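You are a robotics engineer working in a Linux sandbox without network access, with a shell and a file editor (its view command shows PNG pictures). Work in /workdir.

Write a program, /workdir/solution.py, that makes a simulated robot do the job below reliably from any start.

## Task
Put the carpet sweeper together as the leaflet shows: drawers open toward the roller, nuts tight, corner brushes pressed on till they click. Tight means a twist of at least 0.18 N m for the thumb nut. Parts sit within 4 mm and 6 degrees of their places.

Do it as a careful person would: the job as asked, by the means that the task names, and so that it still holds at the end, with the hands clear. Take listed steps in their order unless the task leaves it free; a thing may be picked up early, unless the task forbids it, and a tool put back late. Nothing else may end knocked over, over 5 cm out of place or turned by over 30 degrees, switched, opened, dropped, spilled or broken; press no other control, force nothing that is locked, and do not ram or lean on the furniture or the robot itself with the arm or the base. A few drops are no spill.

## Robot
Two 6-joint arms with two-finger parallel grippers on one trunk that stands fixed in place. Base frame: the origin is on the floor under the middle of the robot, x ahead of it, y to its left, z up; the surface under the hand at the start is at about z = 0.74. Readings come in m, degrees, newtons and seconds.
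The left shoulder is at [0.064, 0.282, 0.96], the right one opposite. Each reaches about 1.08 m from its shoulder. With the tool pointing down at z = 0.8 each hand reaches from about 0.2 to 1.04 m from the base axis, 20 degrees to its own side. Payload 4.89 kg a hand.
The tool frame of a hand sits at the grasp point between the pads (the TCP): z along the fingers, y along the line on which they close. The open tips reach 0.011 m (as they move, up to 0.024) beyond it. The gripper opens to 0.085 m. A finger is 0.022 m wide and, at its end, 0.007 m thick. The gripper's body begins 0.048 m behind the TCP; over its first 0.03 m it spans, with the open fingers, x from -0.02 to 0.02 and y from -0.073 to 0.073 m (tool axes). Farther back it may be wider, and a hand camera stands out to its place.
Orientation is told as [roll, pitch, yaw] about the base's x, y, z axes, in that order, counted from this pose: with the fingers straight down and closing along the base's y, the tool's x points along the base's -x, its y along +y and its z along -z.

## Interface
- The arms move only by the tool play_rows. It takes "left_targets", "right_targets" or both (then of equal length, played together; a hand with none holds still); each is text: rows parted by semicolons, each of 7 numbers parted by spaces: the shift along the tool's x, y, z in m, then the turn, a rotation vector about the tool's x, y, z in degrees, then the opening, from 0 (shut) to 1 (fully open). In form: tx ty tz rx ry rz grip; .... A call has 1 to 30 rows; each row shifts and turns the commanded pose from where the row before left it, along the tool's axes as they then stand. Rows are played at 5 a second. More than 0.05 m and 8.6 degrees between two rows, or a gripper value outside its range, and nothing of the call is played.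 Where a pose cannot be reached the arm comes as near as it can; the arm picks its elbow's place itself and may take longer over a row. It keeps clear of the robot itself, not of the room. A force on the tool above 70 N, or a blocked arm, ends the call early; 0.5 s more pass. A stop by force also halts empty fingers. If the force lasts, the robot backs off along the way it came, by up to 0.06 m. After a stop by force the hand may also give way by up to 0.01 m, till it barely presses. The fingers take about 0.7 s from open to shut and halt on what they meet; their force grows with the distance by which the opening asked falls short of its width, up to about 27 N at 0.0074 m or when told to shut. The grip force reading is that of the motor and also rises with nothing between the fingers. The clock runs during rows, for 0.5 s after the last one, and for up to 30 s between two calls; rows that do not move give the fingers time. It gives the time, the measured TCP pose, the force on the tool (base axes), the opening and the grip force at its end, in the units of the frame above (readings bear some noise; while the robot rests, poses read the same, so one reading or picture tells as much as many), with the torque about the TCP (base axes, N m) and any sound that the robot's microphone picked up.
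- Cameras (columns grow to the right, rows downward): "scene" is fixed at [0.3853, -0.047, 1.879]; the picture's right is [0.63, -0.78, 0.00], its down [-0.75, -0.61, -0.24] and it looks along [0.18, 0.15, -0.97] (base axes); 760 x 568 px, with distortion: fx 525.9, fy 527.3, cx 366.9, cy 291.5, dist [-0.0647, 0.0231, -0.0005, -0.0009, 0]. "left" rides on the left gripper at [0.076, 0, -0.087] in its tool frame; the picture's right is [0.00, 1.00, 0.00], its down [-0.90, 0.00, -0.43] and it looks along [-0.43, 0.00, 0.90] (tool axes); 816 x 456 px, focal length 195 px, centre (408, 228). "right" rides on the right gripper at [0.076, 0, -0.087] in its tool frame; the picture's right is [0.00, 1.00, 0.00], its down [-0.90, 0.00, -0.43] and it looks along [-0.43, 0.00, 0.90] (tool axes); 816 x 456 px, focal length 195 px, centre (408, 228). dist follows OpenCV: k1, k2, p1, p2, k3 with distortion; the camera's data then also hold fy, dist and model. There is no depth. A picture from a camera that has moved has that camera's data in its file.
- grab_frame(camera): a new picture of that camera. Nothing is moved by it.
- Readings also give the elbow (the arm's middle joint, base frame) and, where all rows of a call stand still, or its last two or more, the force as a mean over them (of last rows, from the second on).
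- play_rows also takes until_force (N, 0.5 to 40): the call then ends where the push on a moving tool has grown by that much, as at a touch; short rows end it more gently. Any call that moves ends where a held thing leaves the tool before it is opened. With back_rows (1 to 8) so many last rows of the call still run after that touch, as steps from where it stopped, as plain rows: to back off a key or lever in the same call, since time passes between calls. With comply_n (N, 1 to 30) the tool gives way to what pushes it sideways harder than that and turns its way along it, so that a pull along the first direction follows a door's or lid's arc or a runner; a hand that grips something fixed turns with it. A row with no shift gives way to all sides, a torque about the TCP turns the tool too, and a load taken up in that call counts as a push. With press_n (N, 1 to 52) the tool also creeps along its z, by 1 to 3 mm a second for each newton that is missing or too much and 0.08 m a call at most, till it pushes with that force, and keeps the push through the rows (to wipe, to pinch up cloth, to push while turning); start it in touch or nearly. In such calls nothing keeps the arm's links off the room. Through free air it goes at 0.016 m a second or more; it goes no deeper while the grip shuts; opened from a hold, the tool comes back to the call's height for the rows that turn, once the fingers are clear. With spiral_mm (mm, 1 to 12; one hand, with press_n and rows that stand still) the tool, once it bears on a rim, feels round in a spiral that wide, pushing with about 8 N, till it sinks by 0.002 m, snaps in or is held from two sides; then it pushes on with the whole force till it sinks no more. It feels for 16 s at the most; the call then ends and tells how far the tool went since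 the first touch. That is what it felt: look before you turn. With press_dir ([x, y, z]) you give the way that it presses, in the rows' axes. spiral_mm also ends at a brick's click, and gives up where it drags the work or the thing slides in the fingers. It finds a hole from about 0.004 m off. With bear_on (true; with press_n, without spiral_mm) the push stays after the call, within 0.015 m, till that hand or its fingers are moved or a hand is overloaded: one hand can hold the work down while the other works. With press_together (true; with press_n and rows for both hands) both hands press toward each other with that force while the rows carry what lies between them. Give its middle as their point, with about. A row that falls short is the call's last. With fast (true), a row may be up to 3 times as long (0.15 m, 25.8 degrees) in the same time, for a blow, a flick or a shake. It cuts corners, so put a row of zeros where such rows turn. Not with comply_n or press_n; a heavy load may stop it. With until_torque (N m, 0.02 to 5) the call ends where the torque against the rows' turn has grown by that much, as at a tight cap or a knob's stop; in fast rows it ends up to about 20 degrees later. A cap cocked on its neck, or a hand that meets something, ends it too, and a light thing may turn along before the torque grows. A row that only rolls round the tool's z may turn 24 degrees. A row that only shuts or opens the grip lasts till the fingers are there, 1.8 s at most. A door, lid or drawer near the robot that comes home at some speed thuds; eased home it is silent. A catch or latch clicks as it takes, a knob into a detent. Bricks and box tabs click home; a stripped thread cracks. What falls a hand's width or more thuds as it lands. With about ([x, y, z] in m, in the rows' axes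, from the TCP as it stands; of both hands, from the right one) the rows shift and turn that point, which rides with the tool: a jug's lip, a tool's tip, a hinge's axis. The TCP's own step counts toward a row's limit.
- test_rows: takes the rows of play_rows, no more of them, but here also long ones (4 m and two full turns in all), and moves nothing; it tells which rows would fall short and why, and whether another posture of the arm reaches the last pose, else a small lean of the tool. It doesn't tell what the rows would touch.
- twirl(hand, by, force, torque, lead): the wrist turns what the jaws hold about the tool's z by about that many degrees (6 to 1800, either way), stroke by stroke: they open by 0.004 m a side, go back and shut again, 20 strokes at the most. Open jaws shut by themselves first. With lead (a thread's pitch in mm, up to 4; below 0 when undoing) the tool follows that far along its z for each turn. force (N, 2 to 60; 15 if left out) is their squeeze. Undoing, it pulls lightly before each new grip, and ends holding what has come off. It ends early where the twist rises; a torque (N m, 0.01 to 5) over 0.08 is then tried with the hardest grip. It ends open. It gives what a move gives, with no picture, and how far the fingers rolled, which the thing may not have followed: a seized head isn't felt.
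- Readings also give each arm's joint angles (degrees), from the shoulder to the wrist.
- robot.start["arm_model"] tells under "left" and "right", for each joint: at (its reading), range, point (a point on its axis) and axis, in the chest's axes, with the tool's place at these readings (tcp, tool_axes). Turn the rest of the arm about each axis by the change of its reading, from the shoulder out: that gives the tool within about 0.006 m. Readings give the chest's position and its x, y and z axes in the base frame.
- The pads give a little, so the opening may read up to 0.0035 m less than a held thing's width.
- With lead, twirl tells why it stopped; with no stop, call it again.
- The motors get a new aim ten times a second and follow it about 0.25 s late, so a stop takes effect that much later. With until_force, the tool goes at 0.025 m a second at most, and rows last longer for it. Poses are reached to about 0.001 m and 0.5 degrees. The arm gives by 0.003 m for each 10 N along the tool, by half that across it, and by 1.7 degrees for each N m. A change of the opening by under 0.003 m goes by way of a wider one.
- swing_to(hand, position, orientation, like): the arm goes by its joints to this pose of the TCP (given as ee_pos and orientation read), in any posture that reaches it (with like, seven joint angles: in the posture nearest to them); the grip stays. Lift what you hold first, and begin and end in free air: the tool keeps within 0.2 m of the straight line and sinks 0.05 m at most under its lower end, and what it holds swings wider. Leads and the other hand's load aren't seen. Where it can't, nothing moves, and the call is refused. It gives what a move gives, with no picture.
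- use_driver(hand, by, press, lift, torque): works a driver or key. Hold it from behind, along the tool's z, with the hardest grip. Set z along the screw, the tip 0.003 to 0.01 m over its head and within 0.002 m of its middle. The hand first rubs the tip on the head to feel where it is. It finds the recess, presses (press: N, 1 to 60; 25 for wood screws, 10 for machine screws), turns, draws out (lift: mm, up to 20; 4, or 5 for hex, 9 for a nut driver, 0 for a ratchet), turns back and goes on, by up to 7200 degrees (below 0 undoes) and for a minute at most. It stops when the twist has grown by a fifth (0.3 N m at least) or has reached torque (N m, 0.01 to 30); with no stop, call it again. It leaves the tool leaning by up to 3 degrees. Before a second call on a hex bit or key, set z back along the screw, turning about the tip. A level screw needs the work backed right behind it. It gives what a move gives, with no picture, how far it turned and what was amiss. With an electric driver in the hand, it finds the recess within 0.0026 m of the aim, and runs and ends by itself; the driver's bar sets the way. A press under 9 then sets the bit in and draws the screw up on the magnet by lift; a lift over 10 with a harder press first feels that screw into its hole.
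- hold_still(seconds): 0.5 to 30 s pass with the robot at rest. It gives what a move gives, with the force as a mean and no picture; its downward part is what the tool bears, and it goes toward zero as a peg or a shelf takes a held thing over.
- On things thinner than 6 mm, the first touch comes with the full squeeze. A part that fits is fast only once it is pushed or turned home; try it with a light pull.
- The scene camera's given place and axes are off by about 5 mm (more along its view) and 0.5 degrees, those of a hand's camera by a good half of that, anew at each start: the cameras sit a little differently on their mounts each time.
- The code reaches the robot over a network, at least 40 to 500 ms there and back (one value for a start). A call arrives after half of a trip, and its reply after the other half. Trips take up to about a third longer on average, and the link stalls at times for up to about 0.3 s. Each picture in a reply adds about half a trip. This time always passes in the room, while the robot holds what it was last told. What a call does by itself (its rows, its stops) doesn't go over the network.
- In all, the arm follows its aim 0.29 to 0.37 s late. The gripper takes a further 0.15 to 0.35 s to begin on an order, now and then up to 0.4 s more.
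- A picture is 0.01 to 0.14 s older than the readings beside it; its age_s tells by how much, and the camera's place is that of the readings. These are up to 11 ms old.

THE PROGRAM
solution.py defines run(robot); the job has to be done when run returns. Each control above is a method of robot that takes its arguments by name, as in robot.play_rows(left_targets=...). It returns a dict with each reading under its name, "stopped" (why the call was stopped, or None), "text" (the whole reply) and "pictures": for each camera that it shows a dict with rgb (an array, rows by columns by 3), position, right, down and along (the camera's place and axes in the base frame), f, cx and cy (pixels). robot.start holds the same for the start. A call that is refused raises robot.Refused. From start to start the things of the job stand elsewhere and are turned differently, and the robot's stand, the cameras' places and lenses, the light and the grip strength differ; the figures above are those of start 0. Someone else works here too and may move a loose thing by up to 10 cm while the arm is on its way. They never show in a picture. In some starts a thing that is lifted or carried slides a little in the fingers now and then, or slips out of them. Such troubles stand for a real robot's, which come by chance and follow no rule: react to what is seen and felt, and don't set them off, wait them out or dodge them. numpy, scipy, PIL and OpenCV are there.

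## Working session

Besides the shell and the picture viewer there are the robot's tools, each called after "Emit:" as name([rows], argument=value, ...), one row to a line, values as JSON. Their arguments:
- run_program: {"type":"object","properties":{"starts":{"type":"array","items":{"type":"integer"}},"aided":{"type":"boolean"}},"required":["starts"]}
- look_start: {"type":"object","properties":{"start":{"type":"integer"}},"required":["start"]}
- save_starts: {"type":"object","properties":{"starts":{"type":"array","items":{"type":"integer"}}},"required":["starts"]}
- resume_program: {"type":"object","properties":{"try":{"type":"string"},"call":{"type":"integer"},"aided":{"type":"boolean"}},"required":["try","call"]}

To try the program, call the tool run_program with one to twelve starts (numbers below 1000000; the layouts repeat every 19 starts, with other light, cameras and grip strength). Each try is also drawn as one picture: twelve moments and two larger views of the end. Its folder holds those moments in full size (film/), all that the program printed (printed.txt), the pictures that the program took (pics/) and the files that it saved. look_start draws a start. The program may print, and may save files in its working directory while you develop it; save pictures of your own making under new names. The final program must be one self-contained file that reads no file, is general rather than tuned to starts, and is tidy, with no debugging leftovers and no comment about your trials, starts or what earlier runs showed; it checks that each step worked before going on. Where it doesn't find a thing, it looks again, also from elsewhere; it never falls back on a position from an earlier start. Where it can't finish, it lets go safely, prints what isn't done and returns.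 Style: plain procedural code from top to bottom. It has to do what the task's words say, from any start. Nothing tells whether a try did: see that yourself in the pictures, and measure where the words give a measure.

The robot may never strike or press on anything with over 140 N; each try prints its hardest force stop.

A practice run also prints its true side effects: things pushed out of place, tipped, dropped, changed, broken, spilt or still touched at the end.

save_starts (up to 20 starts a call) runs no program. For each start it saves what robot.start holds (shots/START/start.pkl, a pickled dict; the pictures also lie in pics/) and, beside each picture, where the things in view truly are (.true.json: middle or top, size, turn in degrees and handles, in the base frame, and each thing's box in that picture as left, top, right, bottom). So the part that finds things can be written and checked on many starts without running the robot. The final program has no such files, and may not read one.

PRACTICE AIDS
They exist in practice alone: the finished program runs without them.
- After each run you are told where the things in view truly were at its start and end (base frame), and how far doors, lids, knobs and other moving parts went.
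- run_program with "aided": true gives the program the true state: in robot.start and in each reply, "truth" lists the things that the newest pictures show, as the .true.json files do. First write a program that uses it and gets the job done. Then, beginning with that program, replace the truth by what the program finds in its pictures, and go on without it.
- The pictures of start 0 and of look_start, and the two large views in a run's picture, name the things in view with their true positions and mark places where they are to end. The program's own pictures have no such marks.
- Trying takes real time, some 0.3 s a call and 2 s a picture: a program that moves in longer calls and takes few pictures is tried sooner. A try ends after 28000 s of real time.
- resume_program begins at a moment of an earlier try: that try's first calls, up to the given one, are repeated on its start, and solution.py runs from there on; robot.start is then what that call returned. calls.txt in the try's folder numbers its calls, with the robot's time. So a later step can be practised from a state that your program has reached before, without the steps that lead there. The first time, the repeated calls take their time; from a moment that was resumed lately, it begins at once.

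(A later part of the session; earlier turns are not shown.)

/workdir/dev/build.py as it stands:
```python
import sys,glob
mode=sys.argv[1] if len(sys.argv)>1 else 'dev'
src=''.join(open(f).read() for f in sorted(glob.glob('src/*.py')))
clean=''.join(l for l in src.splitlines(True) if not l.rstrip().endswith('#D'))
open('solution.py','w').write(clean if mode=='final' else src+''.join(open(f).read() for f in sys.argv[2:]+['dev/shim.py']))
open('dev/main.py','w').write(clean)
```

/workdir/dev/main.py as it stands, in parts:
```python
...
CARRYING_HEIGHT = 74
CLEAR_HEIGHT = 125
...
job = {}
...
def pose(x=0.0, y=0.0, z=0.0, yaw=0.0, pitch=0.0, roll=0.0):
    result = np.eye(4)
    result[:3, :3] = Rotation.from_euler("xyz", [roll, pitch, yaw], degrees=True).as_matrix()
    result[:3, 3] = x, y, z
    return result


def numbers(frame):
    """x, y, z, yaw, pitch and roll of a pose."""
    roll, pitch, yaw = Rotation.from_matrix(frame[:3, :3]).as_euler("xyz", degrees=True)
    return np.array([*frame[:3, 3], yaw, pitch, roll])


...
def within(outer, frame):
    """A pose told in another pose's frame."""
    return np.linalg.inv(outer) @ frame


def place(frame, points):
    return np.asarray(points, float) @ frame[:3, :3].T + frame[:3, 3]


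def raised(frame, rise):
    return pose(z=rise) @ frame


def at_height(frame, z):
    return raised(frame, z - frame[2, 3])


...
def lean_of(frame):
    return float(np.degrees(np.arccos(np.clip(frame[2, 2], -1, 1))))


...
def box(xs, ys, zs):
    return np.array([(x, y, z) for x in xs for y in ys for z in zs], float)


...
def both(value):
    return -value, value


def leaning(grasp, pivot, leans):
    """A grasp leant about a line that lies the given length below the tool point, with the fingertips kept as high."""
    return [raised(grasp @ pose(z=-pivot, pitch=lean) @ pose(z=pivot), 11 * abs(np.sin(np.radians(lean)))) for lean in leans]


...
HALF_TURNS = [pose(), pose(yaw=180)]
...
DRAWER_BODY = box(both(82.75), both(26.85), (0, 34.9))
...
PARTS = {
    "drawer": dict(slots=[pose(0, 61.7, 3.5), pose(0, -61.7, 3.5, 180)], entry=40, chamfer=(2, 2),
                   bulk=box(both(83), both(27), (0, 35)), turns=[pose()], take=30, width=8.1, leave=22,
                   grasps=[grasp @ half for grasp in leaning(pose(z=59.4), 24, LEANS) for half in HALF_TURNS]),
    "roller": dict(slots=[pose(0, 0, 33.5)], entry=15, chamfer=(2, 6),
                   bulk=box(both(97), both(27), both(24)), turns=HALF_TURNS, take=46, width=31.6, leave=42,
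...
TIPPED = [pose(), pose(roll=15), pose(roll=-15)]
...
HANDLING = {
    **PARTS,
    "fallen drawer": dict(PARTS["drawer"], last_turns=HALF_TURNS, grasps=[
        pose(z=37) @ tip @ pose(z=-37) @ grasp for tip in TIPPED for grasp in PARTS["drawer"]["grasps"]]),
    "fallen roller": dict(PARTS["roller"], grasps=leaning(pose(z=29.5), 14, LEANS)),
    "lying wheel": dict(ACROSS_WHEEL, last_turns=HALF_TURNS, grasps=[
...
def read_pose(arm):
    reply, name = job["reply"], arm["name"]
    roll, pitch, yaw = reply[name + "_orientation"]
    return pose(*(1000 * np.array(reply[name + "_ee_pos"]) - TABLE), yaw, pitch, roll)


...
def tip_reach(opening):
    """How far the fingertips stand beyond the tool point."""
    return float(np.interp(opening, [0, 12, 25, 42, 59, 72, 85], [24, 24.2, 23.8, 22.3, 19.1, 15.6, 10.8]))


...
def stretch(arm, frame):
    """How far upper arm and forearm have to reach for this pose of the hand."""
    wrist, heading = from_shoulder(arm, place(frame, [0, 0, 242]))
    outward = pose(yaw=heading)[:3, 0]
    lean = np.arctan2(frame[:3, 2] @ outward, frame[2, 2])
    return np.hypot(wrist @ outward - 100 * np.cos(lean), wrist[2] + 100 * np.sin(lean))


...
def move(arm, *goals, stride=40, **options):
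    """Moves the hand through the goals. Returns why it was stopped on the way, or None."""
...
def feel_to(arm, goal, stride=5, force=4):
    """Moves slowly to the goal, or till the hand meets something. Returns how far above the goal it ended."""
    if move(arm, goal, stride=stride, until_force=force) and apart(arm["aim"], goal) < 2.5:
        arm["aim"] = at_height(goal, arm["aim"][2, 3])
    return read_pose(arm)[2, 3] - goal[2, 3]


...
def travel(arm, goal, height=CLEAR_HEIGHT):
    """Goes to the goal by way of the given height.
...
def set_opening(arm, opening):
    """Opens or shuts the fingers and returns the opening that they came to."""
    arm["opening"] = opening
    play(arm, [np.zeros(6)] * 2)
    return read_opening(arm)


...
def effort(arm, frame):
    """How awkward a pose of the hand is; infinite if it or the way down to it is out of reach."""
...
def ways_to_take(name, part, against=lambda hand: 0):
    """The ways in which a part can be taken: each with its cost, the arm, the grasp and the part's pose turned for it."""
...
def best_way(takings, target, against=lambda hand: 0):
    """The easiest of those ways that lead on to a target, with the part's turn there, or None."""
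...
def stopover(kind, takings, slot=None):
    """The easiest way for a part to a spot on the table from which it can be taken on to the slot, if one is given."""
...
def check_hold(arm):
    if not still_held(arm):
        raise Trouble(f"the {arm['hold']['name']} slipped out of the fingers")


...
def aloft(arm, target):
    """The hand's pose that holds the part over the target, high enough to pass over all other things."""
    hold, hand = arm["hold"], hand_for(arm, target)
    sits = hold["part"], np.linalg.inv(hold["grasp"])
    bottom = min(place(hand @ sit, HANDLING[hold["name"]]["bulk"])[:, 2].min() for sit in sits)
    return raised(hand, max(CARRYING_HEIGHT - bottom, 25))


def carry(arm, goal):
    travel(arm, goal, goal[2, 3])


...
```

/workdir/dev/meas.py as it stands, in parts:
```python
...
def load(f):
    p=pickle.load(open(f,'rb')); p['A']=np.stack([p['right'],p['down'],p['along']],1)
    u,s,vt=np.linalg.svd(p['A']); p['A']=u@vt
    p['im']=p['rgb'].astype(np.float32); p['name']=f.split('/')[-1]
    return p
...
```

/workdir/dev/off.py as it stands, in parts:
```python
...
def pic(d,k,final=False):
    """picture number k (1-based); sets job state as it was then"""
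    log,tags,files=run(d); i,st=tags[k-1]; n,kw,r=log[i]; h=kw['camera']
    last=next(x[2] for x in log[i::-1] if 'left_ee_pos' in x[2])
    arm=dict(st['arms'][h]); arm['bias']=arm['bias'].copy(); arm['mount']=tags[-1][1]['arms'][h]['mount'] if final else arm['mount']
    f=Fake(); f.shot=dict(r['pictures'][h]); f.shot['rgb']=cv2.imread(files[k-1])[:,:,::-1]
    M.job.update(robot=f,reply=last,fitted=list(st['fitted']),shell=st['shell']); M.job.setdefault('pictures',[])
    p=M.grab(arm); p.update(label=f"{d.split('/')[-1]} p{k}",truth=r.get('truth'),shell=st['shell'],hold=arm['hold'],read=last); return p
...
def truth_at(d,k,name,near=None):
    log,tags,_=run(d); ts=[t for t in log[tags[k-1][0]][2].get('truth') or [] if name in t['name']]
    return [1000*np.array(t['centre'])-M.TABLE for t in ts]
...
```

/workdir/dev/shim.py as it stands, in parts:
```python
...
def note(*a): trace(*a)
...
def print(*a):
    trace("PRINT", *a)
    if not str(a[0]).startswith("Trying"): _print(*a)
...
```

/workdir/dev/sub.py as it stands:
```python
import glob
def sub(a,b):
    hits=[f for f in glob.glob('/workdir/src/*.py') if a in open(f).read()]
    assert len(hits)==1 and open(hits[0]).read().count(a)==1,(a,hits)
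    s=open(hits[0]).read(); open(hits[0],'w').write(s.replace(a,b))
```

```bash
cd /workdir; PYTHONPATH=dev python3 - <<'E'
from sub import sub
sub("DRAWER_BODY = box(both(82.75), both(26.85), (0, 34.9))","DRAWER_BODY = box(both(82.75), both(26.85), (1, 34.9))")
sub("(-26.85, 23.85), (0, 31.9))","(-26.85, 23.85), (1, 31.9))")
sub('''RIM = 38.8
''','''def rolled_over(rolls):
    """Poses of a drawer, either way round, that touches the table when rolled by these angles."""
    turns = [half @ pose(roll=roll) for half in HALF_TURNS for roll in rolls]
    return [raised(turn, -place(turn, DRAWER_BODY)[:, 2].min()) for turn in turns]


RIM = 38.8
''')
sub('''    "fallen drawer": dict(PARTS["drawer"], last_turns=HALF_TURNS, grasps=[
        pose(z=37) @ tip @ pose(z=-37) @ grasp for tip in TIPPED for grasp in PARTS["drawer"]["grasps"]]),
''','''    "fallen drawer": dict(PARTS["drawer"], take=70, leave=62, last_turns=rolled_over((0, 18, -18)), grasps=[
        pose(y=lean / 8) @ grasp for lean in range(-75, 76, 15) for yaw in both(90)
        for grasp in leaning(pose(z=57, yaw=yaw), 21, [lean * np.sign(yaw)])]),
    "upturned drawer": dict(PARTS["drawer"], take=24, extra=12, last_turns=rolled_over((-90, -98, 90)), grasps=[
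        pose(end, -13, 12, roll=lean) @ pose(z=23, yaw=yaw)
        for end in both(81.3) for lean in (110, 125, 140, 220, 230) for yaw in both(90)]),
''')
sub('''# A wheel doesn't stay upright there, so it is stood in a slot of the shell when it can be.
''','''# A wheel doesn't stay upright there, so it is stood in a slot of the shell when it can be.
# A drawer is taken by the ends of its handle; an upturned one first by an end wall, at an extra cost, to lay it on its side.
''')
sub('''    if lean_of(frame) > 52:
        return np.inf
    far = max(stretch(arm, frame), stretch(arm, at_height(frame, 150)))
''','''    if lean_of(frame) > 52 or place(frame, CAMERA_EDGE)[2] < 10:
        return np.inf
    far = max(stretch(arm, step) for step in (frame, at_height(frame, 150), at_height(frame @ STAND_OFF, 150)))
''')
sub('''CAMERA_MOUNT = pose(-76.3, 0, 86.7, 90, 0, 180 - 25.445)
''','''CAMERA_MOUNT = pose(-76.3, 0, 86.7, 90, 0, 180 - 25.445)
CAMERA_EDGE = -100, 0, 90
STAND_OFF = pose(z=28)
''')
sub('''def hindrance(name, part):''','''def in_shell_wall(points):
    x, y, z = abs(place(np.linalg.inv(job["shell"]), points)).T
    return (z < RIM) & (x < 137) & (y < 97) & ((abs(x - 88) < 5) | (x > 121) | (y > 87))


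def hindrance(name, part):''')
sub('''    That is: grips like it that have failed, and at a round or fallen part what lies under the fingers and the hand.
''','''    That is: grips like it that have failed, walls of the shell in the fingers' way,
    and at a round or fallen part what lies under the fingers and the hand.
''')
sub('''    gap = HANDLING[name]["take"] / 2
''','''    gap = HANDLING[name]["take"] / 2
    fingers = box((-11, 0, 11), both(gap) + both(gap + 7), np.array([0, 8, 16]) - tip_reach(2 * gap))
''')
sub("return at_fingers / 15 + at_body / 30 + 20 * failures","return at_fingers / 15 + at_body / 30 + 20 * failures + in_shell_wall(place(hand, fingers)).sum()")
sub('''+ 16 * abs(grasp[2, 1])
''','''+ 16 * abs(grasp[2, 1]) + rules.get("extra", 0)
''')
sub('''    travel(arm, at_height(part @ grasp, max(CLEAR_HEIGHT, (part @ grasp)[2, 3] + 40)))
    blocked = feel_to(arm, raised(part @ grasp, 28)) > 2.5
''','''    before = part @ grasp @ STAND_OFF
    travel(arm, at_height(before, max(CLEAR_HEIGHT, before[2, 3] + 12)))
    blocked = feel_to(arm, before) > 2.5
''')
sub("else width > 5):","else width > 1.3):")
sub('''    """Opens the fingers a little and draws them straight up."""''','''    """Opens the fingers a little, draws them back and then up."""''')
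sub('''    move(arm, raised(arm["aim"], 30), at_height(arm["aim"], max(CLEAR_HEIGHT, arm["aim"][2, 3] + 30)), stride=15)
''','''    back = arm["aim"] @ STAND_OFF
    move(arm, back, at_height(back, max(CLEAR_HEIGHT, back[2, 3])), stride=15)
''')
sub("max(CARRYING_HEIGHT - bottom, 25))","max(job[\"carrying_height\"] - bottom, 25))")
sub('''            lost_at = arm["aim"] @ arm["hold"]["part"]
''','''            lost_at, job["carrying_height"] = arm["aim"] @ arm["hold"]["part"], CARRYING_HEIGHT + 30
''')
sub("failed_grips=[], searches=0)","failed_grips=[], searches=0, carrying_height=CARRYING_HEIGHT)")
sub('''    way = way or stopover(kind, ways_to_take("fallen " + kind, part, hindrance("fallen " + kind, part)))
''','''    names = [name for name in ("fallen " + kind, "upturned " + kind) if name in HANDLING]
    way = way or stopover(kind, [taking for name in names for taking in ways_to_take(name, part, hindrance(name, part))])
''')
E
python3 dev/build.py dev; cd dev; export OMP_NUM_THREADS=1; cat > crp.py <<'E'
from crt import *
import main,time
for g in HANDLING['fallen drawer']['grasps'][::3]: print(np.round(place(g,[0,0,-21]),1),np.round(g[:3,2],2),np.round(g[:3,1],2))
R=pickle.load(open('crt.pkl','rb'))
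for d,k,F,sh in R:
    P=[pic(d,j) for j in (k-2,k-1,k)]; job['pictures']=P
    job['arms']=[dict(name='left',side=1),dict(name='right',side=-1)]; job['failed_grips']=[]
    s,f=max(F,key=lambda x:x[0])
    if s<.6:
        s,f=min(F,key=lambda x:np.linalg.norm(x[1][:3,3]-truth_at(d,k-1,'drawer')[0]))
    print(d,k,numbers(within(job['shell'],f)).round())
    t0=time.time()
    for name in 'fallen drawer','upturned drawer':
        T=ways_to_take(name,f,hindrance(name,f))
        ways=[best_way(T,pose(600,y,0,yaw)) for y in (-200,200) for yaw in (0,90,-90)]
        ways=[w for w in ways if w]
        if not ways: print('   ',name,len(T),None); continue
        w=min(ways,key=lambda w:w['cost']); h=w['part']@w['grasp']
        print('   ',name,len(T),f"cost {w['cost']:.0f} {w['arm']['name']} take",numbers(h).round(),'put',numbers(w['target']@w['grasp']).round(),'roll',numbers(w['turn'])[5].round(),f'{time.time()-t0:.0f}s')
E
python3 crp.py
```

```text
[ 0.  -9.4 46.6] [ 0.   -0.97  0.26] [1. 0. 0.]
[ 0.  -7.5 45.5] [-0.   -0.87  0.5 ] [-1.  0.  0.]
[ 0.  -3.8 41.5] [ 0.   -0.5   0.87] [1. 0. 0.]
[ 0.  -1.9 38.8] [-0.   -0.26  0.97] [-1.  0.  0.]
[ 0.   1.9 38.8] [-0.    0.26  0.97] [1. 0. 0.]
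[ 0.   3.8 41.5] [0.   0.5  0.87] [-1.  0.  0.]
[ 0.   7.5 45.5] [-0.    0.87  0.5 ] [1. 0. 0.]
[ 0.   9.4 46.6] [0.   0.97 0.26] [-1.  0.  0.]
019_start20 29 [ -4.  52.  47.  -1.  12. -90.]
    fallen drawer 0 None
    upturned drawer 18 cost 29 left take [858. 155.  98.  -6. -20.  13.] put [609. 281.  65.  -0. -12.   0.] roll -98.0 0s
019_start26 28 [  -2.  -19.   54.   17.   12. -174.]
    fallen drawer 0 None
    upturned drawer 7 cost 49 left take [764.  64.  77.   4. -45.  17.] put [606. 281.  29.  -0.  50.  -0.] roll 90.0 0s
019_start36 35 [ -62.   13.   40.   38.    0. -150.]
    fallen drawer 0 None
    upturned drawer 6 cost 34 left take [741. 122.  59.  32.  10.   0.] put [598. 281.  60.  -0. -42.   0.] roll -98.0 0s
019_start23 28 [ 64. -41.  26.  -6.  -5.  33.]
    fallen drawer 24 cost 7 left take [586.   9.  84.  -7.  -3.  -5.] put [595. 200.  69.  -0.  12.   0.] roll 18.0 0s
    upturned drawer 0 None
019_start34 36 [  63.  -55.   24. -173.    4.   34.]
    fallen drawer 16 cost 5 right take [673. -75.  81.   6.   4.  -4.] put [ 605. -200.   69.   -0.  -12.    0.] roll 18.0 0s
    upturned drawer 0 None
019_start19 28 [ 69. 132.   7.   0.  -0. -14.]
    fallen drawer 26 cost 3 right take [521. 160.  66.  94.  -1.  -0.] put [ 611. -200.   66.   -0.    3.   -0.] roll -18.0 1s
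    upturned drawer 0 None
020_start41 29 [-11.  41.  41.  -2.  10. -54.]
    fallen drawer 12 cost 13 right take [713.  -5.  91.   0.   9.  10.] put [ 599. -200.   69.   -0.  -27.   -0.] roll -18.0 0s
    upturned drawer 0 None
020_start41 32 [-11.  41.  41.  -1.  11. -54.]
    fallen drawer 12 cost 15 right take [708.  -6.  94.  -1.  -6.  11.] put [ 593. -200.   69.   -0.  -42.   -0.] roll -18.0 0s
    upturned drawer 0 None
020_start48 60 [  14. -222.   40.  -90.    0. -144.]
    fallen drawer 0 None
    upturned drawer 20 cost 27 left take [ 505. -171.   61.  -89.    4.    0.] put [598. 119.  60.  -0. -42.   0.] roll -98.0 0s
019_start35 63 [ -2.  43.  30.   0.   3. -75.]
    fallen drawer 3 None
    upturned drawer 14 cost 37 right take [746. 113.  68. 178.  35.  -3.] put [ 591. -281.   65.    0.   12.    0.] roll -98.0 0s
```

```bash
cd /workdir; PYTHONPATH=dev python3 - <<'E'
from sub import sub
sub('''        pose(y=lean / 8) @ grasp for lean in range(-75, 76, 15) for yaw in both(90)
        for grasp in leaning(pose(z=57, yaw=yaw), 21, [lean * np.sign(yaw)])]),
''','''        pose(0, lean / 8, 36 + 11 * abs(np.sin(np.radians(lean))), roll=lean) @ pose(z=21, yaw=yaw)
        for lean in range(-75, 76, 15) for yaw in both(90)]),
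''')
E
cat > dev/exp5.py <<'E'


# ======== experiment: drawers dropped so that they tumble; drawers only
_rng, _count = None, [0]
_lower_into = lower_into
def lower_into(arm, seat):
    global _rng
    if _rng is None: _rng = np.random.default_rng(int(job["shell"][0, 3] * 1000))
    if _count[0] > len(job["fitted"]):
        return _lower_into(arm, seat)
    _count[0] += 1
    for _ in range(200):
        y = _rng.choice([_rng.uniform(-70, 70), _rng.choice([-1, 1]) * _rng.uniform(70, 112)])
        where = job["shell"] @ pose(_rng.uniform(-40, 40), y, 0, numbers(seat)[3] + _rng.normal() * 15, 0, _rng.choice([0, -40, -40, 40]))
        hand = raised(aloft(arm, where), _rng.uniform(0, 40))
        if np.isfinite(effort(arm, hand)): break
    carry(arm, hand)
    set_opening(arm, 30)
    arm["hold"]["dropped"] = True
    note("FORCED", numbers(within(job["shell"], read_pose(arm))))
    check_hold(arm)
_fit_all = fit_all
def fit_all(kind):
    if kind == "drawer": _fit_all(kind)
E
python3 dev/build.py dev dev/exp5.py
```

```text
(no output)
```

Emit:
run_program(starts=[0,1,2,3,4,5,6,7], aided=true)

```text
start 0: the program ran to its end; ended at 1100 s after 390 calls; force stops 0; side effects: none; picture: runs/021_start0/film.png
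truly, at the start (base frame, m): sweeper shell middle [0.462, 0.027, 0.768], turned 3.0 degrees; brush roller middle [0.469, 0.33, 0.765], turned 24.0 degrees; sweeper wheel middle [0.82, 0.437, 0.774], turned 170.0 degrees; sweeper wheel middle [0.811, 0.386, 0.774], turned 170.0 degrees; sweeper wheel middle [0.802, 0.335, 0.774], turned 170.0 degrees; sweeper wheel middle [0.794, 0.284, 0.774], turned 170.0 degrees; dust drawer middle [0.605, 0.348, 0.764], turned -95.0 degrees; axle plate middle [0.663, -0.305, 0.753], turned 8.0 degrees; dust drawer middle [0.69, 0.339, 0.764], turned -85.0 degrees; axle plate middle [0.752, -0.292, 0.753], turned 8.0 degrees; thumb nut middle [0.58, -0.279, 0.746], turned 26.0 degrees; corner brush middle [0.407, -0.22, 0.751], turned 135.0 degrees; thumb nut middle [0.752, -0.029, 0.746], turned 139.0 degrees; corner brush middle [0.443, -0.345, 0.751], turned 31.0 degrees; plate rest middle [0.707, -0.299, 0.745], turned -82.0 degrees; wheel cradle middle [0.806, 0.361, 0.759], turned -100.0 degrees
truly, at the end (base frame, m): sweeper shell middle [0.462, 0.027, 0.768], turned 3.0 degrees; brush roller middle [0.469, 0.33, 0.765], turned 24.0 degrees; sweeper wheel middle [0.82, 0.437, 0.774], turned 170.0 degrees; sweeper wheel middle [0.811, 0.386, 0.774], turned 170.0 degrees; sweeper wheel middle [0.802, 0.335, 0.774], turned 170.0 degrees; sweeper wheel middle [0.794, 0.284, 0.774], turned 170.0 degrees; dust drawer middle [0.466, -0.046, 0.767], turned -177.0 degrees; axle plate middle [0.663, -0.305, 0.753], turned 8.0 degrees; dust drawer middle [0.459, 0.079, 0.767], turned 3.0 degrees; axle plate middle [0.752, -0.292, 0.753], turned 8.0 degrees; thumb nut middle [0.58, -0.279, 0.746], turned 26.0 degrees; corner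 brush middle [0.358, -0.273, 0.754], turned 60.0 degrees; thumb nut middle [0.752, -0.029, 0.746], turned 139.0 degrees; corner brush middle [0.443, -0.345, 0.751], turned 31.0 degrees; blue plug middle [0.52, -0.467, 0.746], turned 0.0 degrees; white plug middle [0.567, -0.439, 0.745], turned 0.0 degrees
Not fitted: 1 x roller, 4 x wheel, 2 x plate, 2 x nut, 2 x brush

start 1: the program ran to its end; ended at 696 s after 290 calls; force stops 0; side effects: none; picture: runs/021_start1/film.png
truly, at the start (base frame, m): sweeper shell middle [0.811, 0.079, 0.768], turned -90.0 degrees; brush roller middle [0.674, 0.371, 0.765], turned 1.0 degrees; sweeper wheel middle [0.946, 0.424, 0.774], turned 165.0 degrees; sweeper wheel middle [0.932, 0.373, 0.774], turned 165.0 degrees; sweeper wheel middle [0.919, 0.323, 0.774], turned 165.0 degrees; sweeper wheel middle [0.906, 0.273, 0.774], turned 165.0 degrees; dust drawer middle [0.536, 0.227, 0.764], turned -72.0 degrees; axle plate middle [0.842, -0.202, 0.753], turned -3.0 degrees; dust drawer middle [0.791, 0.373, 0.764], turned -112.0 degrees; axle plate middle [0.932, -0.206, 0.753], turned -3.0 degrees; thumb nut middle [0.776, -0.271, 0.746], turned 22.0 degrees; corner brush middle [0.779, -0.363, 0.751], turned 179.0 degrees; thumb nut middle [0.554, 0.051, 0.746], turned 176.0 degrees; corner brush middle [0.554, -0.093, 0.751], turned -79.0 degrees
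truly, at the end (base frame, m): sweeper shell middle [0.811, 0.08, 0.768], turned -90.0 degrees; brush roller middle [0.674, 0.371, 0.765], turned 1.0 degrees; sweeper wheel middle [0.946, 0.424, 0.774], turned 165.0 degrees; sweeper wheel middle [0.932, 0.373, 0.774], turned 165.0 degrees; sweeper wheel middle [0.919, 0.323, 0.774], turned 165.0 degrees; sweeper wheel middle [0.906, 0.273, 0.774], turned 165.0 degrees; dust drawer middle [0.862, 0.082, 0.767], turned -90.0 degrees; axle plate middle [0.842, -0.202, 0.753], turned -3.0 degrees; dust drawer middle [0.738, 0.082, 0.767], turned 90.0 degrees; axle plate middle [0.932, -0.206, 0.753], turned -3.0 degrees; thumb nut middle [0.776, -0.271, 0.746], turned 22.0 degrees; corner brush middle [0.779, -0.363, 0.751], turned 179.0 degrees; thumb nut middle [0.554, 0.051, 0.746], turned 176.0 degrees; corner brush middle [0.554, -0.093, 0.751], turned -79.0 degrees; blue plug middle [0.67, -0.417, 0.746], turned 0.0 degrees; white plug middle [0.717, -0.389, 0.745], turned 0.0 degrees
Not fitted: 1 x roller, 4 x wheel, 2 x plate, 2 x nut, 2 x brush

start 2: the program ran to its end; ended at 2333 s after 928 calls; force stops 0; side effects: none; picture: runs/021_start2/film.png
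truly, at the start (base frame, m): sweeper shell middle [0.656, -0.02, 0.768], turned -89.0 degrees; brush roller middle [0.5, 0.252, 0.765], turned -19.0 degrees; sweeper wheel middle [0.793, 0.371, 0.774], turned 177.0 degrees; sweeper wheel middle [0.79, 0.319, 0.774], turned 177.0 degrees; sweeper wheel middle [0.788, 0.267, 0.774], turned 177.0 degrees; sweeper wheel middle [0.785, 0.215, 0.774], turned 177.0 degrees; dust drawer middle [0.615, 0.264, 0.764], turned 81.0 degrees; axle plate middle [0.7, -0.295, 0.753], turned 0.0 degrees; dust drawer middle [0.703, 0.267, 0.764], turned -90.0 degrees; axle plate middle [0.79, -0.295, 0.753], turned 0.0 degrees; thumb nut middle [0.491, -0.34, 0.746], turned -80.0 degrees; corner brush middle [0.436, -0.163, 0.751], turned 106.0 degrees; thumb nut middle [0.627, -0.238, 0.746], turned -161.0 degrees; corner brush middle [0.589, -0.32, 0.751], turned 0.0 degrees; plate rest middle [0.745, -0.295, 0.745], turned -90.0 degrees; white plug middle [0.567, -0.489, 0.745], turned 0.0 degrees
truly, at the end (base frame, m): sweeper shell middle [0.656, -0.02, 0.768], turned -89.0 degrees; brush roller middle [0.5, 0.252, 0.765], turned -19.0 degrees; sweeper wheel middle [0.793, 0.371, 0.774], turned 177.0 degrees; sweeper wheel middle [0.79, 0.319, 0.774], turned 177.0 degrees; sweeper wheel middle [0.788, 0.267, 0.774], turned 177.0 degrees; sweeper wheel middle [0.785, 0.215, 0.774], turned 177.0 degrees; dust drawer middle [0.615, 0.264, 0.764], turned 81.0 degrees; axle plate middle [0.7, -0.295, 0.753], turned 0.0 degrees; dust drawer middle [0.344, -0.259, 0.767], turned 90.0 degrees; axle plate middle [0.79, -0.295, 0.753], turned 0.0 degrees; thumb nut middle [0.491, -0.34, 0.746], turned -80.0 degrees; corner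 brush middle [0.436, -0.163, 0.751], turned 106.0 degrees; thumb nut middle [0.627, -0.238, 0.746], turned -161.0 degrees; corner brush middle [0.589, -0.32, 0.751], turned 0.0 degrees; blue plug middle [0.52, -0.517, 0.746], turned 0.0 degrees; white plug middle [0.567, -0.489, 0.745], turned 0.0 degrees
Stopped: the left hand can't reach [ 297. -261.  125.].
Not fitted: 2 x drawer, 1 x roller, 4 x wheel, 2 x plate, 2 x nut, 2 x brush

start 3: the program ran to its end; ended at 632 s after 298 calls; force stops 0; side effects: none; picture: runs/021_start3/film.png
truly, at the start (base frame, m): sweeper shell middle [0.648, -0.008, 0.768], turned -89.0 degrees; brush roller middle [0.492, 0.276, 0.765], turned 2.0 degrees; sweeper wheel middle [0.787, 0.352, 0.774], turned -178.0 degrees; sweeper wheel middle [0.789, 0.3, 0.774], turned -178.0 degrees; sweeper wheel middle [0.791, 0.249, 0.774], turned -178.0 degrees; sweeper wheel middle [0.793, 0.197, 0.774], turned -178.0 degrees; dust drawer middle [0.584, 0.248, 0.764], turned -97.0 degrees; axle plate middle [0.665, -0.289, 0.753], turned -11.0 degrees; dust drawer middle [0.705, 0.289, 0.764], turned -92.0 degrees; axle plate middle [0.753, -0.307, 0.753], turned -11.0 degrees; thumb nut middle [0.578, -0.314, 0.746], turned 105.0 degrees; corner brush middle [0.485, -0.249, 0.751], turned -49.0 degrees; thumb nut middle [0.417, -0.171, 0.746], turned 131.0 degrees; corner brush middle [0.377, -0.314, 0.751], turned 38.0 degrees; plate rest middle [0.709, -0.298, 0.745], turned -101.0 degrees; white plug middle [0.567, -0.489, 0.745], turned 0.0 degrees
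truly, at the end (base frame, m): sweeper shell middle [0.648, -0.008, 0.768], turned -89.0 degrees; brush roller middle [0.492, 0.276, 0.765], turned 2.0 degrees; sweeper wheel middle [0.787, 0.352, 0.774], turned -178.0 degrees; sweeper wheel middle [0.789, 0.3, 0.774], turned -178.0 degrees; sweeper wheel middle [0.791, 0.249, 0.774], turned -178.0 degrees; sweeper wheel middle [0.793, 0.197, 0.774], turned -178.0 degrees; dust drawer middle [0.574, -0.007, 0.767], turned 91.0 degrees; axle plate middle [0.665, -0.289, 0.753], turned -11.0 degrees; dust drawer middle [0.699, -0.006, 0.767], turned -89.0 degrees; axle plate middle [0.753, -0.307, 0.753], turned -11.0 degrees; thumb nut middle [0.578, -0.314, 0.746], turned 105.0 degrees; corner brush middle [0.485, -0.249, 0.751], turned -49.0 degrees; thumb nut middle [0.417, -0.171, 0.746], turned 131.0 degrees; corner brush middle [0.377, -0.314, 0.751], turned 38.0 degrees; blue plug middle [0.52, -0.517, 0.746], turned 0.0 degrees; white plug middle [0.567, -0.489, 0.745], turned 0.0 degrees
Not fitted: 1 x roller, 4 x wheel, 2 x plate, 2 x nut, 2 x brush

start 4: the program ran to its end; ended at 2245 s after 653 calls; force stops 3, the hardest at 87 N; side effects: cs pan0 on the floor; wiring chart was pushed out of place; picture: runs/021_start4/film.png
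truly, at the start (base frame, m): sweeper shell middle [0.658, 0.065, 0.768], turned -91.0 degrees; brush roller middle [0.411, 0.255, 0.765], turned 14.0 degrees; sweeper wheel middle [0.784, 0.473, 0.774], turned -176.0 degrees; sweeper wheel middle [0.787, 0.421, 0.774], turned -176.0 degrees; sweeper wheel middle [0.791, 0.369, 0.774], turned -176.0 degrees; sweeper wheel middle [0.795, 0.317, 0.774], turned -176.0 degrees; dust drawer middle [0.554, 0.386, 0.764], turned -94.0 degrees; axle plate middle [0.614, -0.201, 0.753], turned -4.0 degrees; dust drawer middle [0.657, 0.362, 0.764], turned -87.0 degrees; axle plate middle [0.704, -0.207, 0.753], turned -4.0 degrees; thumb nut middle [0.495, -0.133, 0.746], turned 90.0 degrees; corner brush middle [0.433, 0.049, 0.751], turned -131.0 degrees; thumb nut middle [0.439, -0.112, 0.746], turned 175.0 degrees; corner brush middle [0.477, -0.241, 0.751], turned -158.0 degrees; plate rest middle [0.659, -0.204, 0.745], turned -94.0 degrees; wheel cradle middle [0.788, 0.395, 0.759], turned -86.0 degrees
truly, at the end (base frame, m): sweeper shell middle [0.658, 0.065, 0.768], turned -91.0 degrees; brush roller middle [0.411, 0.255, 0.765], turned 14.0 degrees; sweeper wheel middle [0.784, 0.473, 0.774], turned -176.0 degrees; sweeper wheel middle [0.787, 0.421, 0.774], turned -176.0 degrees; sweeper wheel middle [0.791, 0.369, 0.774], turned -176.0 degrees; sweeper wheel middle [0.795, 0.317, 0.774], turned -176.0 degrees; axle plate middle [0.614, -0.201, 0.753], turned -4.0 degrees; dust drawer middle [0.587, 0.067, 0.767], turned 89.0 degrees; axle plate middle [0.704, -0.207, 0.753], turned -4.0 degrees; thumb nut middle [0.495, -0.133, 0.746], turned 90.0 degrees; corner brush middle [0.433, 0.049, 0.751],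 turned -131.0 degrees; thumb nut middle [0.439, -0.112, 0.746], turned 175.0 degrees; corner brush middle [0.477, -0.241, 0.751], turned -158.0 degrees; blue plug middle [0.52, -0.417, 0.746], turned 0.0 degrees; white plug middle [0.567, -0.389, 0.745], turned 0.0 degrees; yellow plug middle [0.614, -0.537, 0.746], turned 0.0 degrees
Stopped: no further drawer is to be seen.
Not fitted: 1 x drawer, 1 x roller, 4 x wheel, 2 x plate, 2 x nut, 2 x brush

start 5: the program ran to its end; ended at 2271 s after 680 calls; force stops 0; side effects: none; picture: runs/021_start5/film.png
truly, at the start (base frame, m): sweeper shell middle [0.751, -0.133, 0.768], turned -90.0 degrees; brush roller middle [0.533, 0.14, 0.765], turned 24.0 degrees; sweeper wheel middle [0.896, 0.238, 0.774], turned -180.0 degrees; sweeper wheel middle [0.896, 0.186, 0.774], turned -180.0 degrees; sweeper wheel middle [0.896, 0.134, 0.774], turned -180.0 degrees; sweeper wheel middle [0.896, 0.082, 0.774], turned -180.0 degrees; dust drawer middle [0.701, 0.163, 0.764], turned -64.0 degrees; axle plate middle [0.783, -0.396, 0.753], turned 0.0 degrees; dust drawer middle [0.813, 0.165, 0.764], turned -90.0 degrees; axle plate middle [0.873, -0.396, 0.753], turned 0.0 degrees; thumb nut middle [0.548, -0.533, 0.746], turned -165.0 degrees; corner brush middle [0.658, -0.476, 0.751], turned -36.0 degrees; thumb nut middle [0.699, -0.345, 0.746], turned -47.0 degrees; corner brush middle [0.556, -0.154, 0.751], turned 40.0 degrees; wheel cradle middle [0.895, 0.16, 0.759], turned -90.0 degrees; blue plug middle [0.62, -0.617, 0.746], turned 0.0 degrees
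truly, at the end (base frame, m): sweeper shell middle [0.751, -0.133, 0.768], turned -90.0 degrees; brush roller middle [0.533, 0.14, 0.765], turned 24.0 degrees; sweeper wheel middle [0.896, 0.238, 0.774], turned -180.0 degrees; sweeper wheel middle [0.896, 0.186, 0.774], turned -180.0 degrees; sweeper wheel middle [0.896, 0.134, 0.774], turned -180.0 degrees; sweeper wheel middle [0.896, 0.082, 0.774], turned -180.0 degrees; dust drawer middle [0.802, -0.132, 0.767], turned -90.0 degrees; axle plate middle [0.783, -0.396, 0.753], turned 0.0 degrees; dust drawer middle [0.682, -0.151, 0.79], turned 91.0 degrees; axle plate middle [0.873, -0.396, 0.753], turned 0.0 degrees; thumb nut middle [0.548, -0.533, 0.746], turned -165.0 degrees; corner brush middle [0.658, -0.476, 0.751], turned -36.0 degrees; thumb nut middle [0.699, -0.345, 0.746], turned -47.0 degrees; corner brush middle [0.556, -0.153, 0.751], turned 39.0 degrees; blue plug middle [0.62, -0.617, 0.746], turned 0.0 degrees; white plug middle [0.667, -0.589, 0.745], turned 0.0 degrees
Stopped: no further drawer is to be seen.
Not fitted: 1 x drawer, 1 x roller, 4 x wheel, 2 x plate, 2 x nut, 2 x brush

start 6: the program ran to its end; ended at 1106 s after 449 calls; force stops 0; side effects: none; picture: runs/021_start6/film.png
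truly, at the start (base frame, m): sweeper shell middle [0.775, -0.031, 0.768], turned -91.0 degrees; brush roller middle [0.692, 0.235, 0.765], turned 11.0 degrees; sweeper wheel middle [0.888, 0.336, 0.774], turned -179.0 degrees; sweeper wheel middle [0.889, 0.284, 0.774], turned -179.0 degrees; sweeper wheel middle [0.89, 0.232, 0.774], turned -179.0 degrees; sweeper wheel middle [0.89, 0.18, 0.774], turned -179.0 degrees; dust drawer middle [0.56, 0.079, 0.764], turned -101.0 degrees; axle plate middle [0.78, -0.327, 0.753], turned 1.0 degrees; dust drawer middle [0.807, 0.25, 0.764], turned -90.0 degrees; axle plate middle [0.87, -0.326, 0.753], turned 1.0 degrees; thumb nut middle [0.646, -0.366, 0.746], turned 56.0 degrees; corner brush middle [0.546, -0.179, 0.751], turned -80.0 degrees; thumb nut middle [0.542, -0.048, 0.746], turned 16.0 degrees; corner brush middle [0.501, -0.257, 0.751], turned 38.0 degrees; plate rest middle [0.825, -0.327, 0.745], turned -89.0 degrees; white plug middle [0.667, -0.489, 0.745], turned 0.0 degrees
truly, at the end (base frame, m): sweeper shell middle [0.775, -0.031, 0.768], turned -91.0 degrees; brush roller middle [0.692, 0.235, 0.765], turned 11.0 degrees; sweeper wheel middle [0.888, 0.336, 0.774], turned -179.0 degrees; sweeper wheel middle [0.889, 0.284, 0.774], turned -179.0 degrees; sweeper wheel middle [0.89, 0.232, 0.774], turned -179.0 degrees; sweeper wheel middle [0.89, 0.18, 0.774], turned -179.0 degrees; dust drawer middle [0.827, -0.029, 0.767], turned -90.0 degrees; axle plate middle [0.78, -0.327, 0.753], turned 1.0 degrees; dust drawer middle [0.702, -0.028, 0.767], turned 90.0 degrees; axle plate middle [0.87, -0.326, 0.753], turned 1.0 degrees; thumb nut middle [0.646, -0.366, 0.746], turned 56.0 degrees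; corner brush middle [0.546, -0.179, 0.751], turned -80.0 degrees; thumb nut middle [0.542, -0.048, 0.746], turned 16.0 degrees; corner brush middle [0.501, -0.257, 0.751], turned 38.0 degrees; blue plug middle [0.62, -0.517, 0.746], turned 0.0 degrees; white plug middle [0.667, -0.489, 0.745], turned 0.0 degrees
Not fitted: 1 x roller, 4 x wheel, 2 x plate, 2 x nut, 2 x brush

start 7: the program ran to its end; ended at 1399 s after 521 calls; force stops 0; side effects: none; picture: runs/021_start7/film.png
truly, at the start (base frame, m): sweeper shell middle [0.818, -0.014, 0.768], turned -91.0 degrees; brush roller middle [0.567, 0.231, 0.765], turned 29.0 degrees; sweeper wheel middle [0.946, 0.338, 0.774], turned -180.0 degrees; sweeper wheel middle [0.946, 0.286, 0.774], turned -180.0 degrees; sweeper wheel middle [0.946, 0.234, 0.774], turned -180.0 degrees; sweeper wheel middle [0.946, 0.182, 0.774], turned -180.0 degrees; dust drawer middle [0.764, 0.266, 0.764], turned 40.0 degrees; axle plate middle [0.808, -0.318, 0.753], turned -10.0 degrees; dust drawer middle [0.832, 0.438, 0.764], turned -164.0 degrees; axle plate middle [0.896, -0.334, 0.753], turned -10.0 degrees; thumb nut middle [0.707, -0.26, 0.746], turned 98.0 degrees; corner brush middle [0.619, -0.107, 0.751], turned -1.0 degrees; thumb nut middle [0.723, -0.349, 0.746], turned 62.0 degrees; corner brush middle [0.648, -0.257, 0.751], turned -162.0 degrees; plate rest middle [0.852, -0.326, 0.745], turned -100.0 degrees; white plug middle [0.717, -0.489, 0.745], turned 0.0 degrees
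truly, at the end (base frame, m): sweeper shell middle [0.818, -0.014, 0.768], turned -91.0 degrees; brush roller middle [0.567, 0.231, 0.765], turned 29.0 degrees; sweeper wheel middle [0.946, 0.338, 0.774], turned -180.0 degrees; sweeper wheel middle [0.946, 0.286, 0.774], turned -180.0 degrees; sweeper wheel middle [0.946, 0.234, 0.774], turned -180.0 degrees; sweeper wheel middle [0.946, 0.182, 0.774], turned -180.0 degrees; dust drawer middle [0.87, -0.014, 0.767], turned -91.0 degrees; axle plate middle [0.808, -0.318, 0.753], turned -10.0 degrees; dust drawer middle [0.972, -0.012, 0.767], turned 90.0 degrees; axle plate middle [0.896, -0.334, 0.753], turned -10.0 degrees; thumb nut middle [0.707, -0.26, 0.746], turned 98.0 degrees; corner brush middle [0.619, -0.107, 0.751], turned -1.0 degrees; thumb nut middle [0.723, -0.349, 0.746], turned 62.0 degrees; corner brush middle [0.648, -0.257, 0.751], turned -162.0 degrees; blue plug middle [0.67, -0.517, 0.746], turned 0.0 degrees; white plug middle [0.717, -0.489, 0.745], turned 0.0 degrees
Stopped: no hand can take the drawer to its place.
Not fitted: 1 x drawer, 1 x roller, 4 x wheel, 2 x plate, 2 x nut, 2 x brush
```

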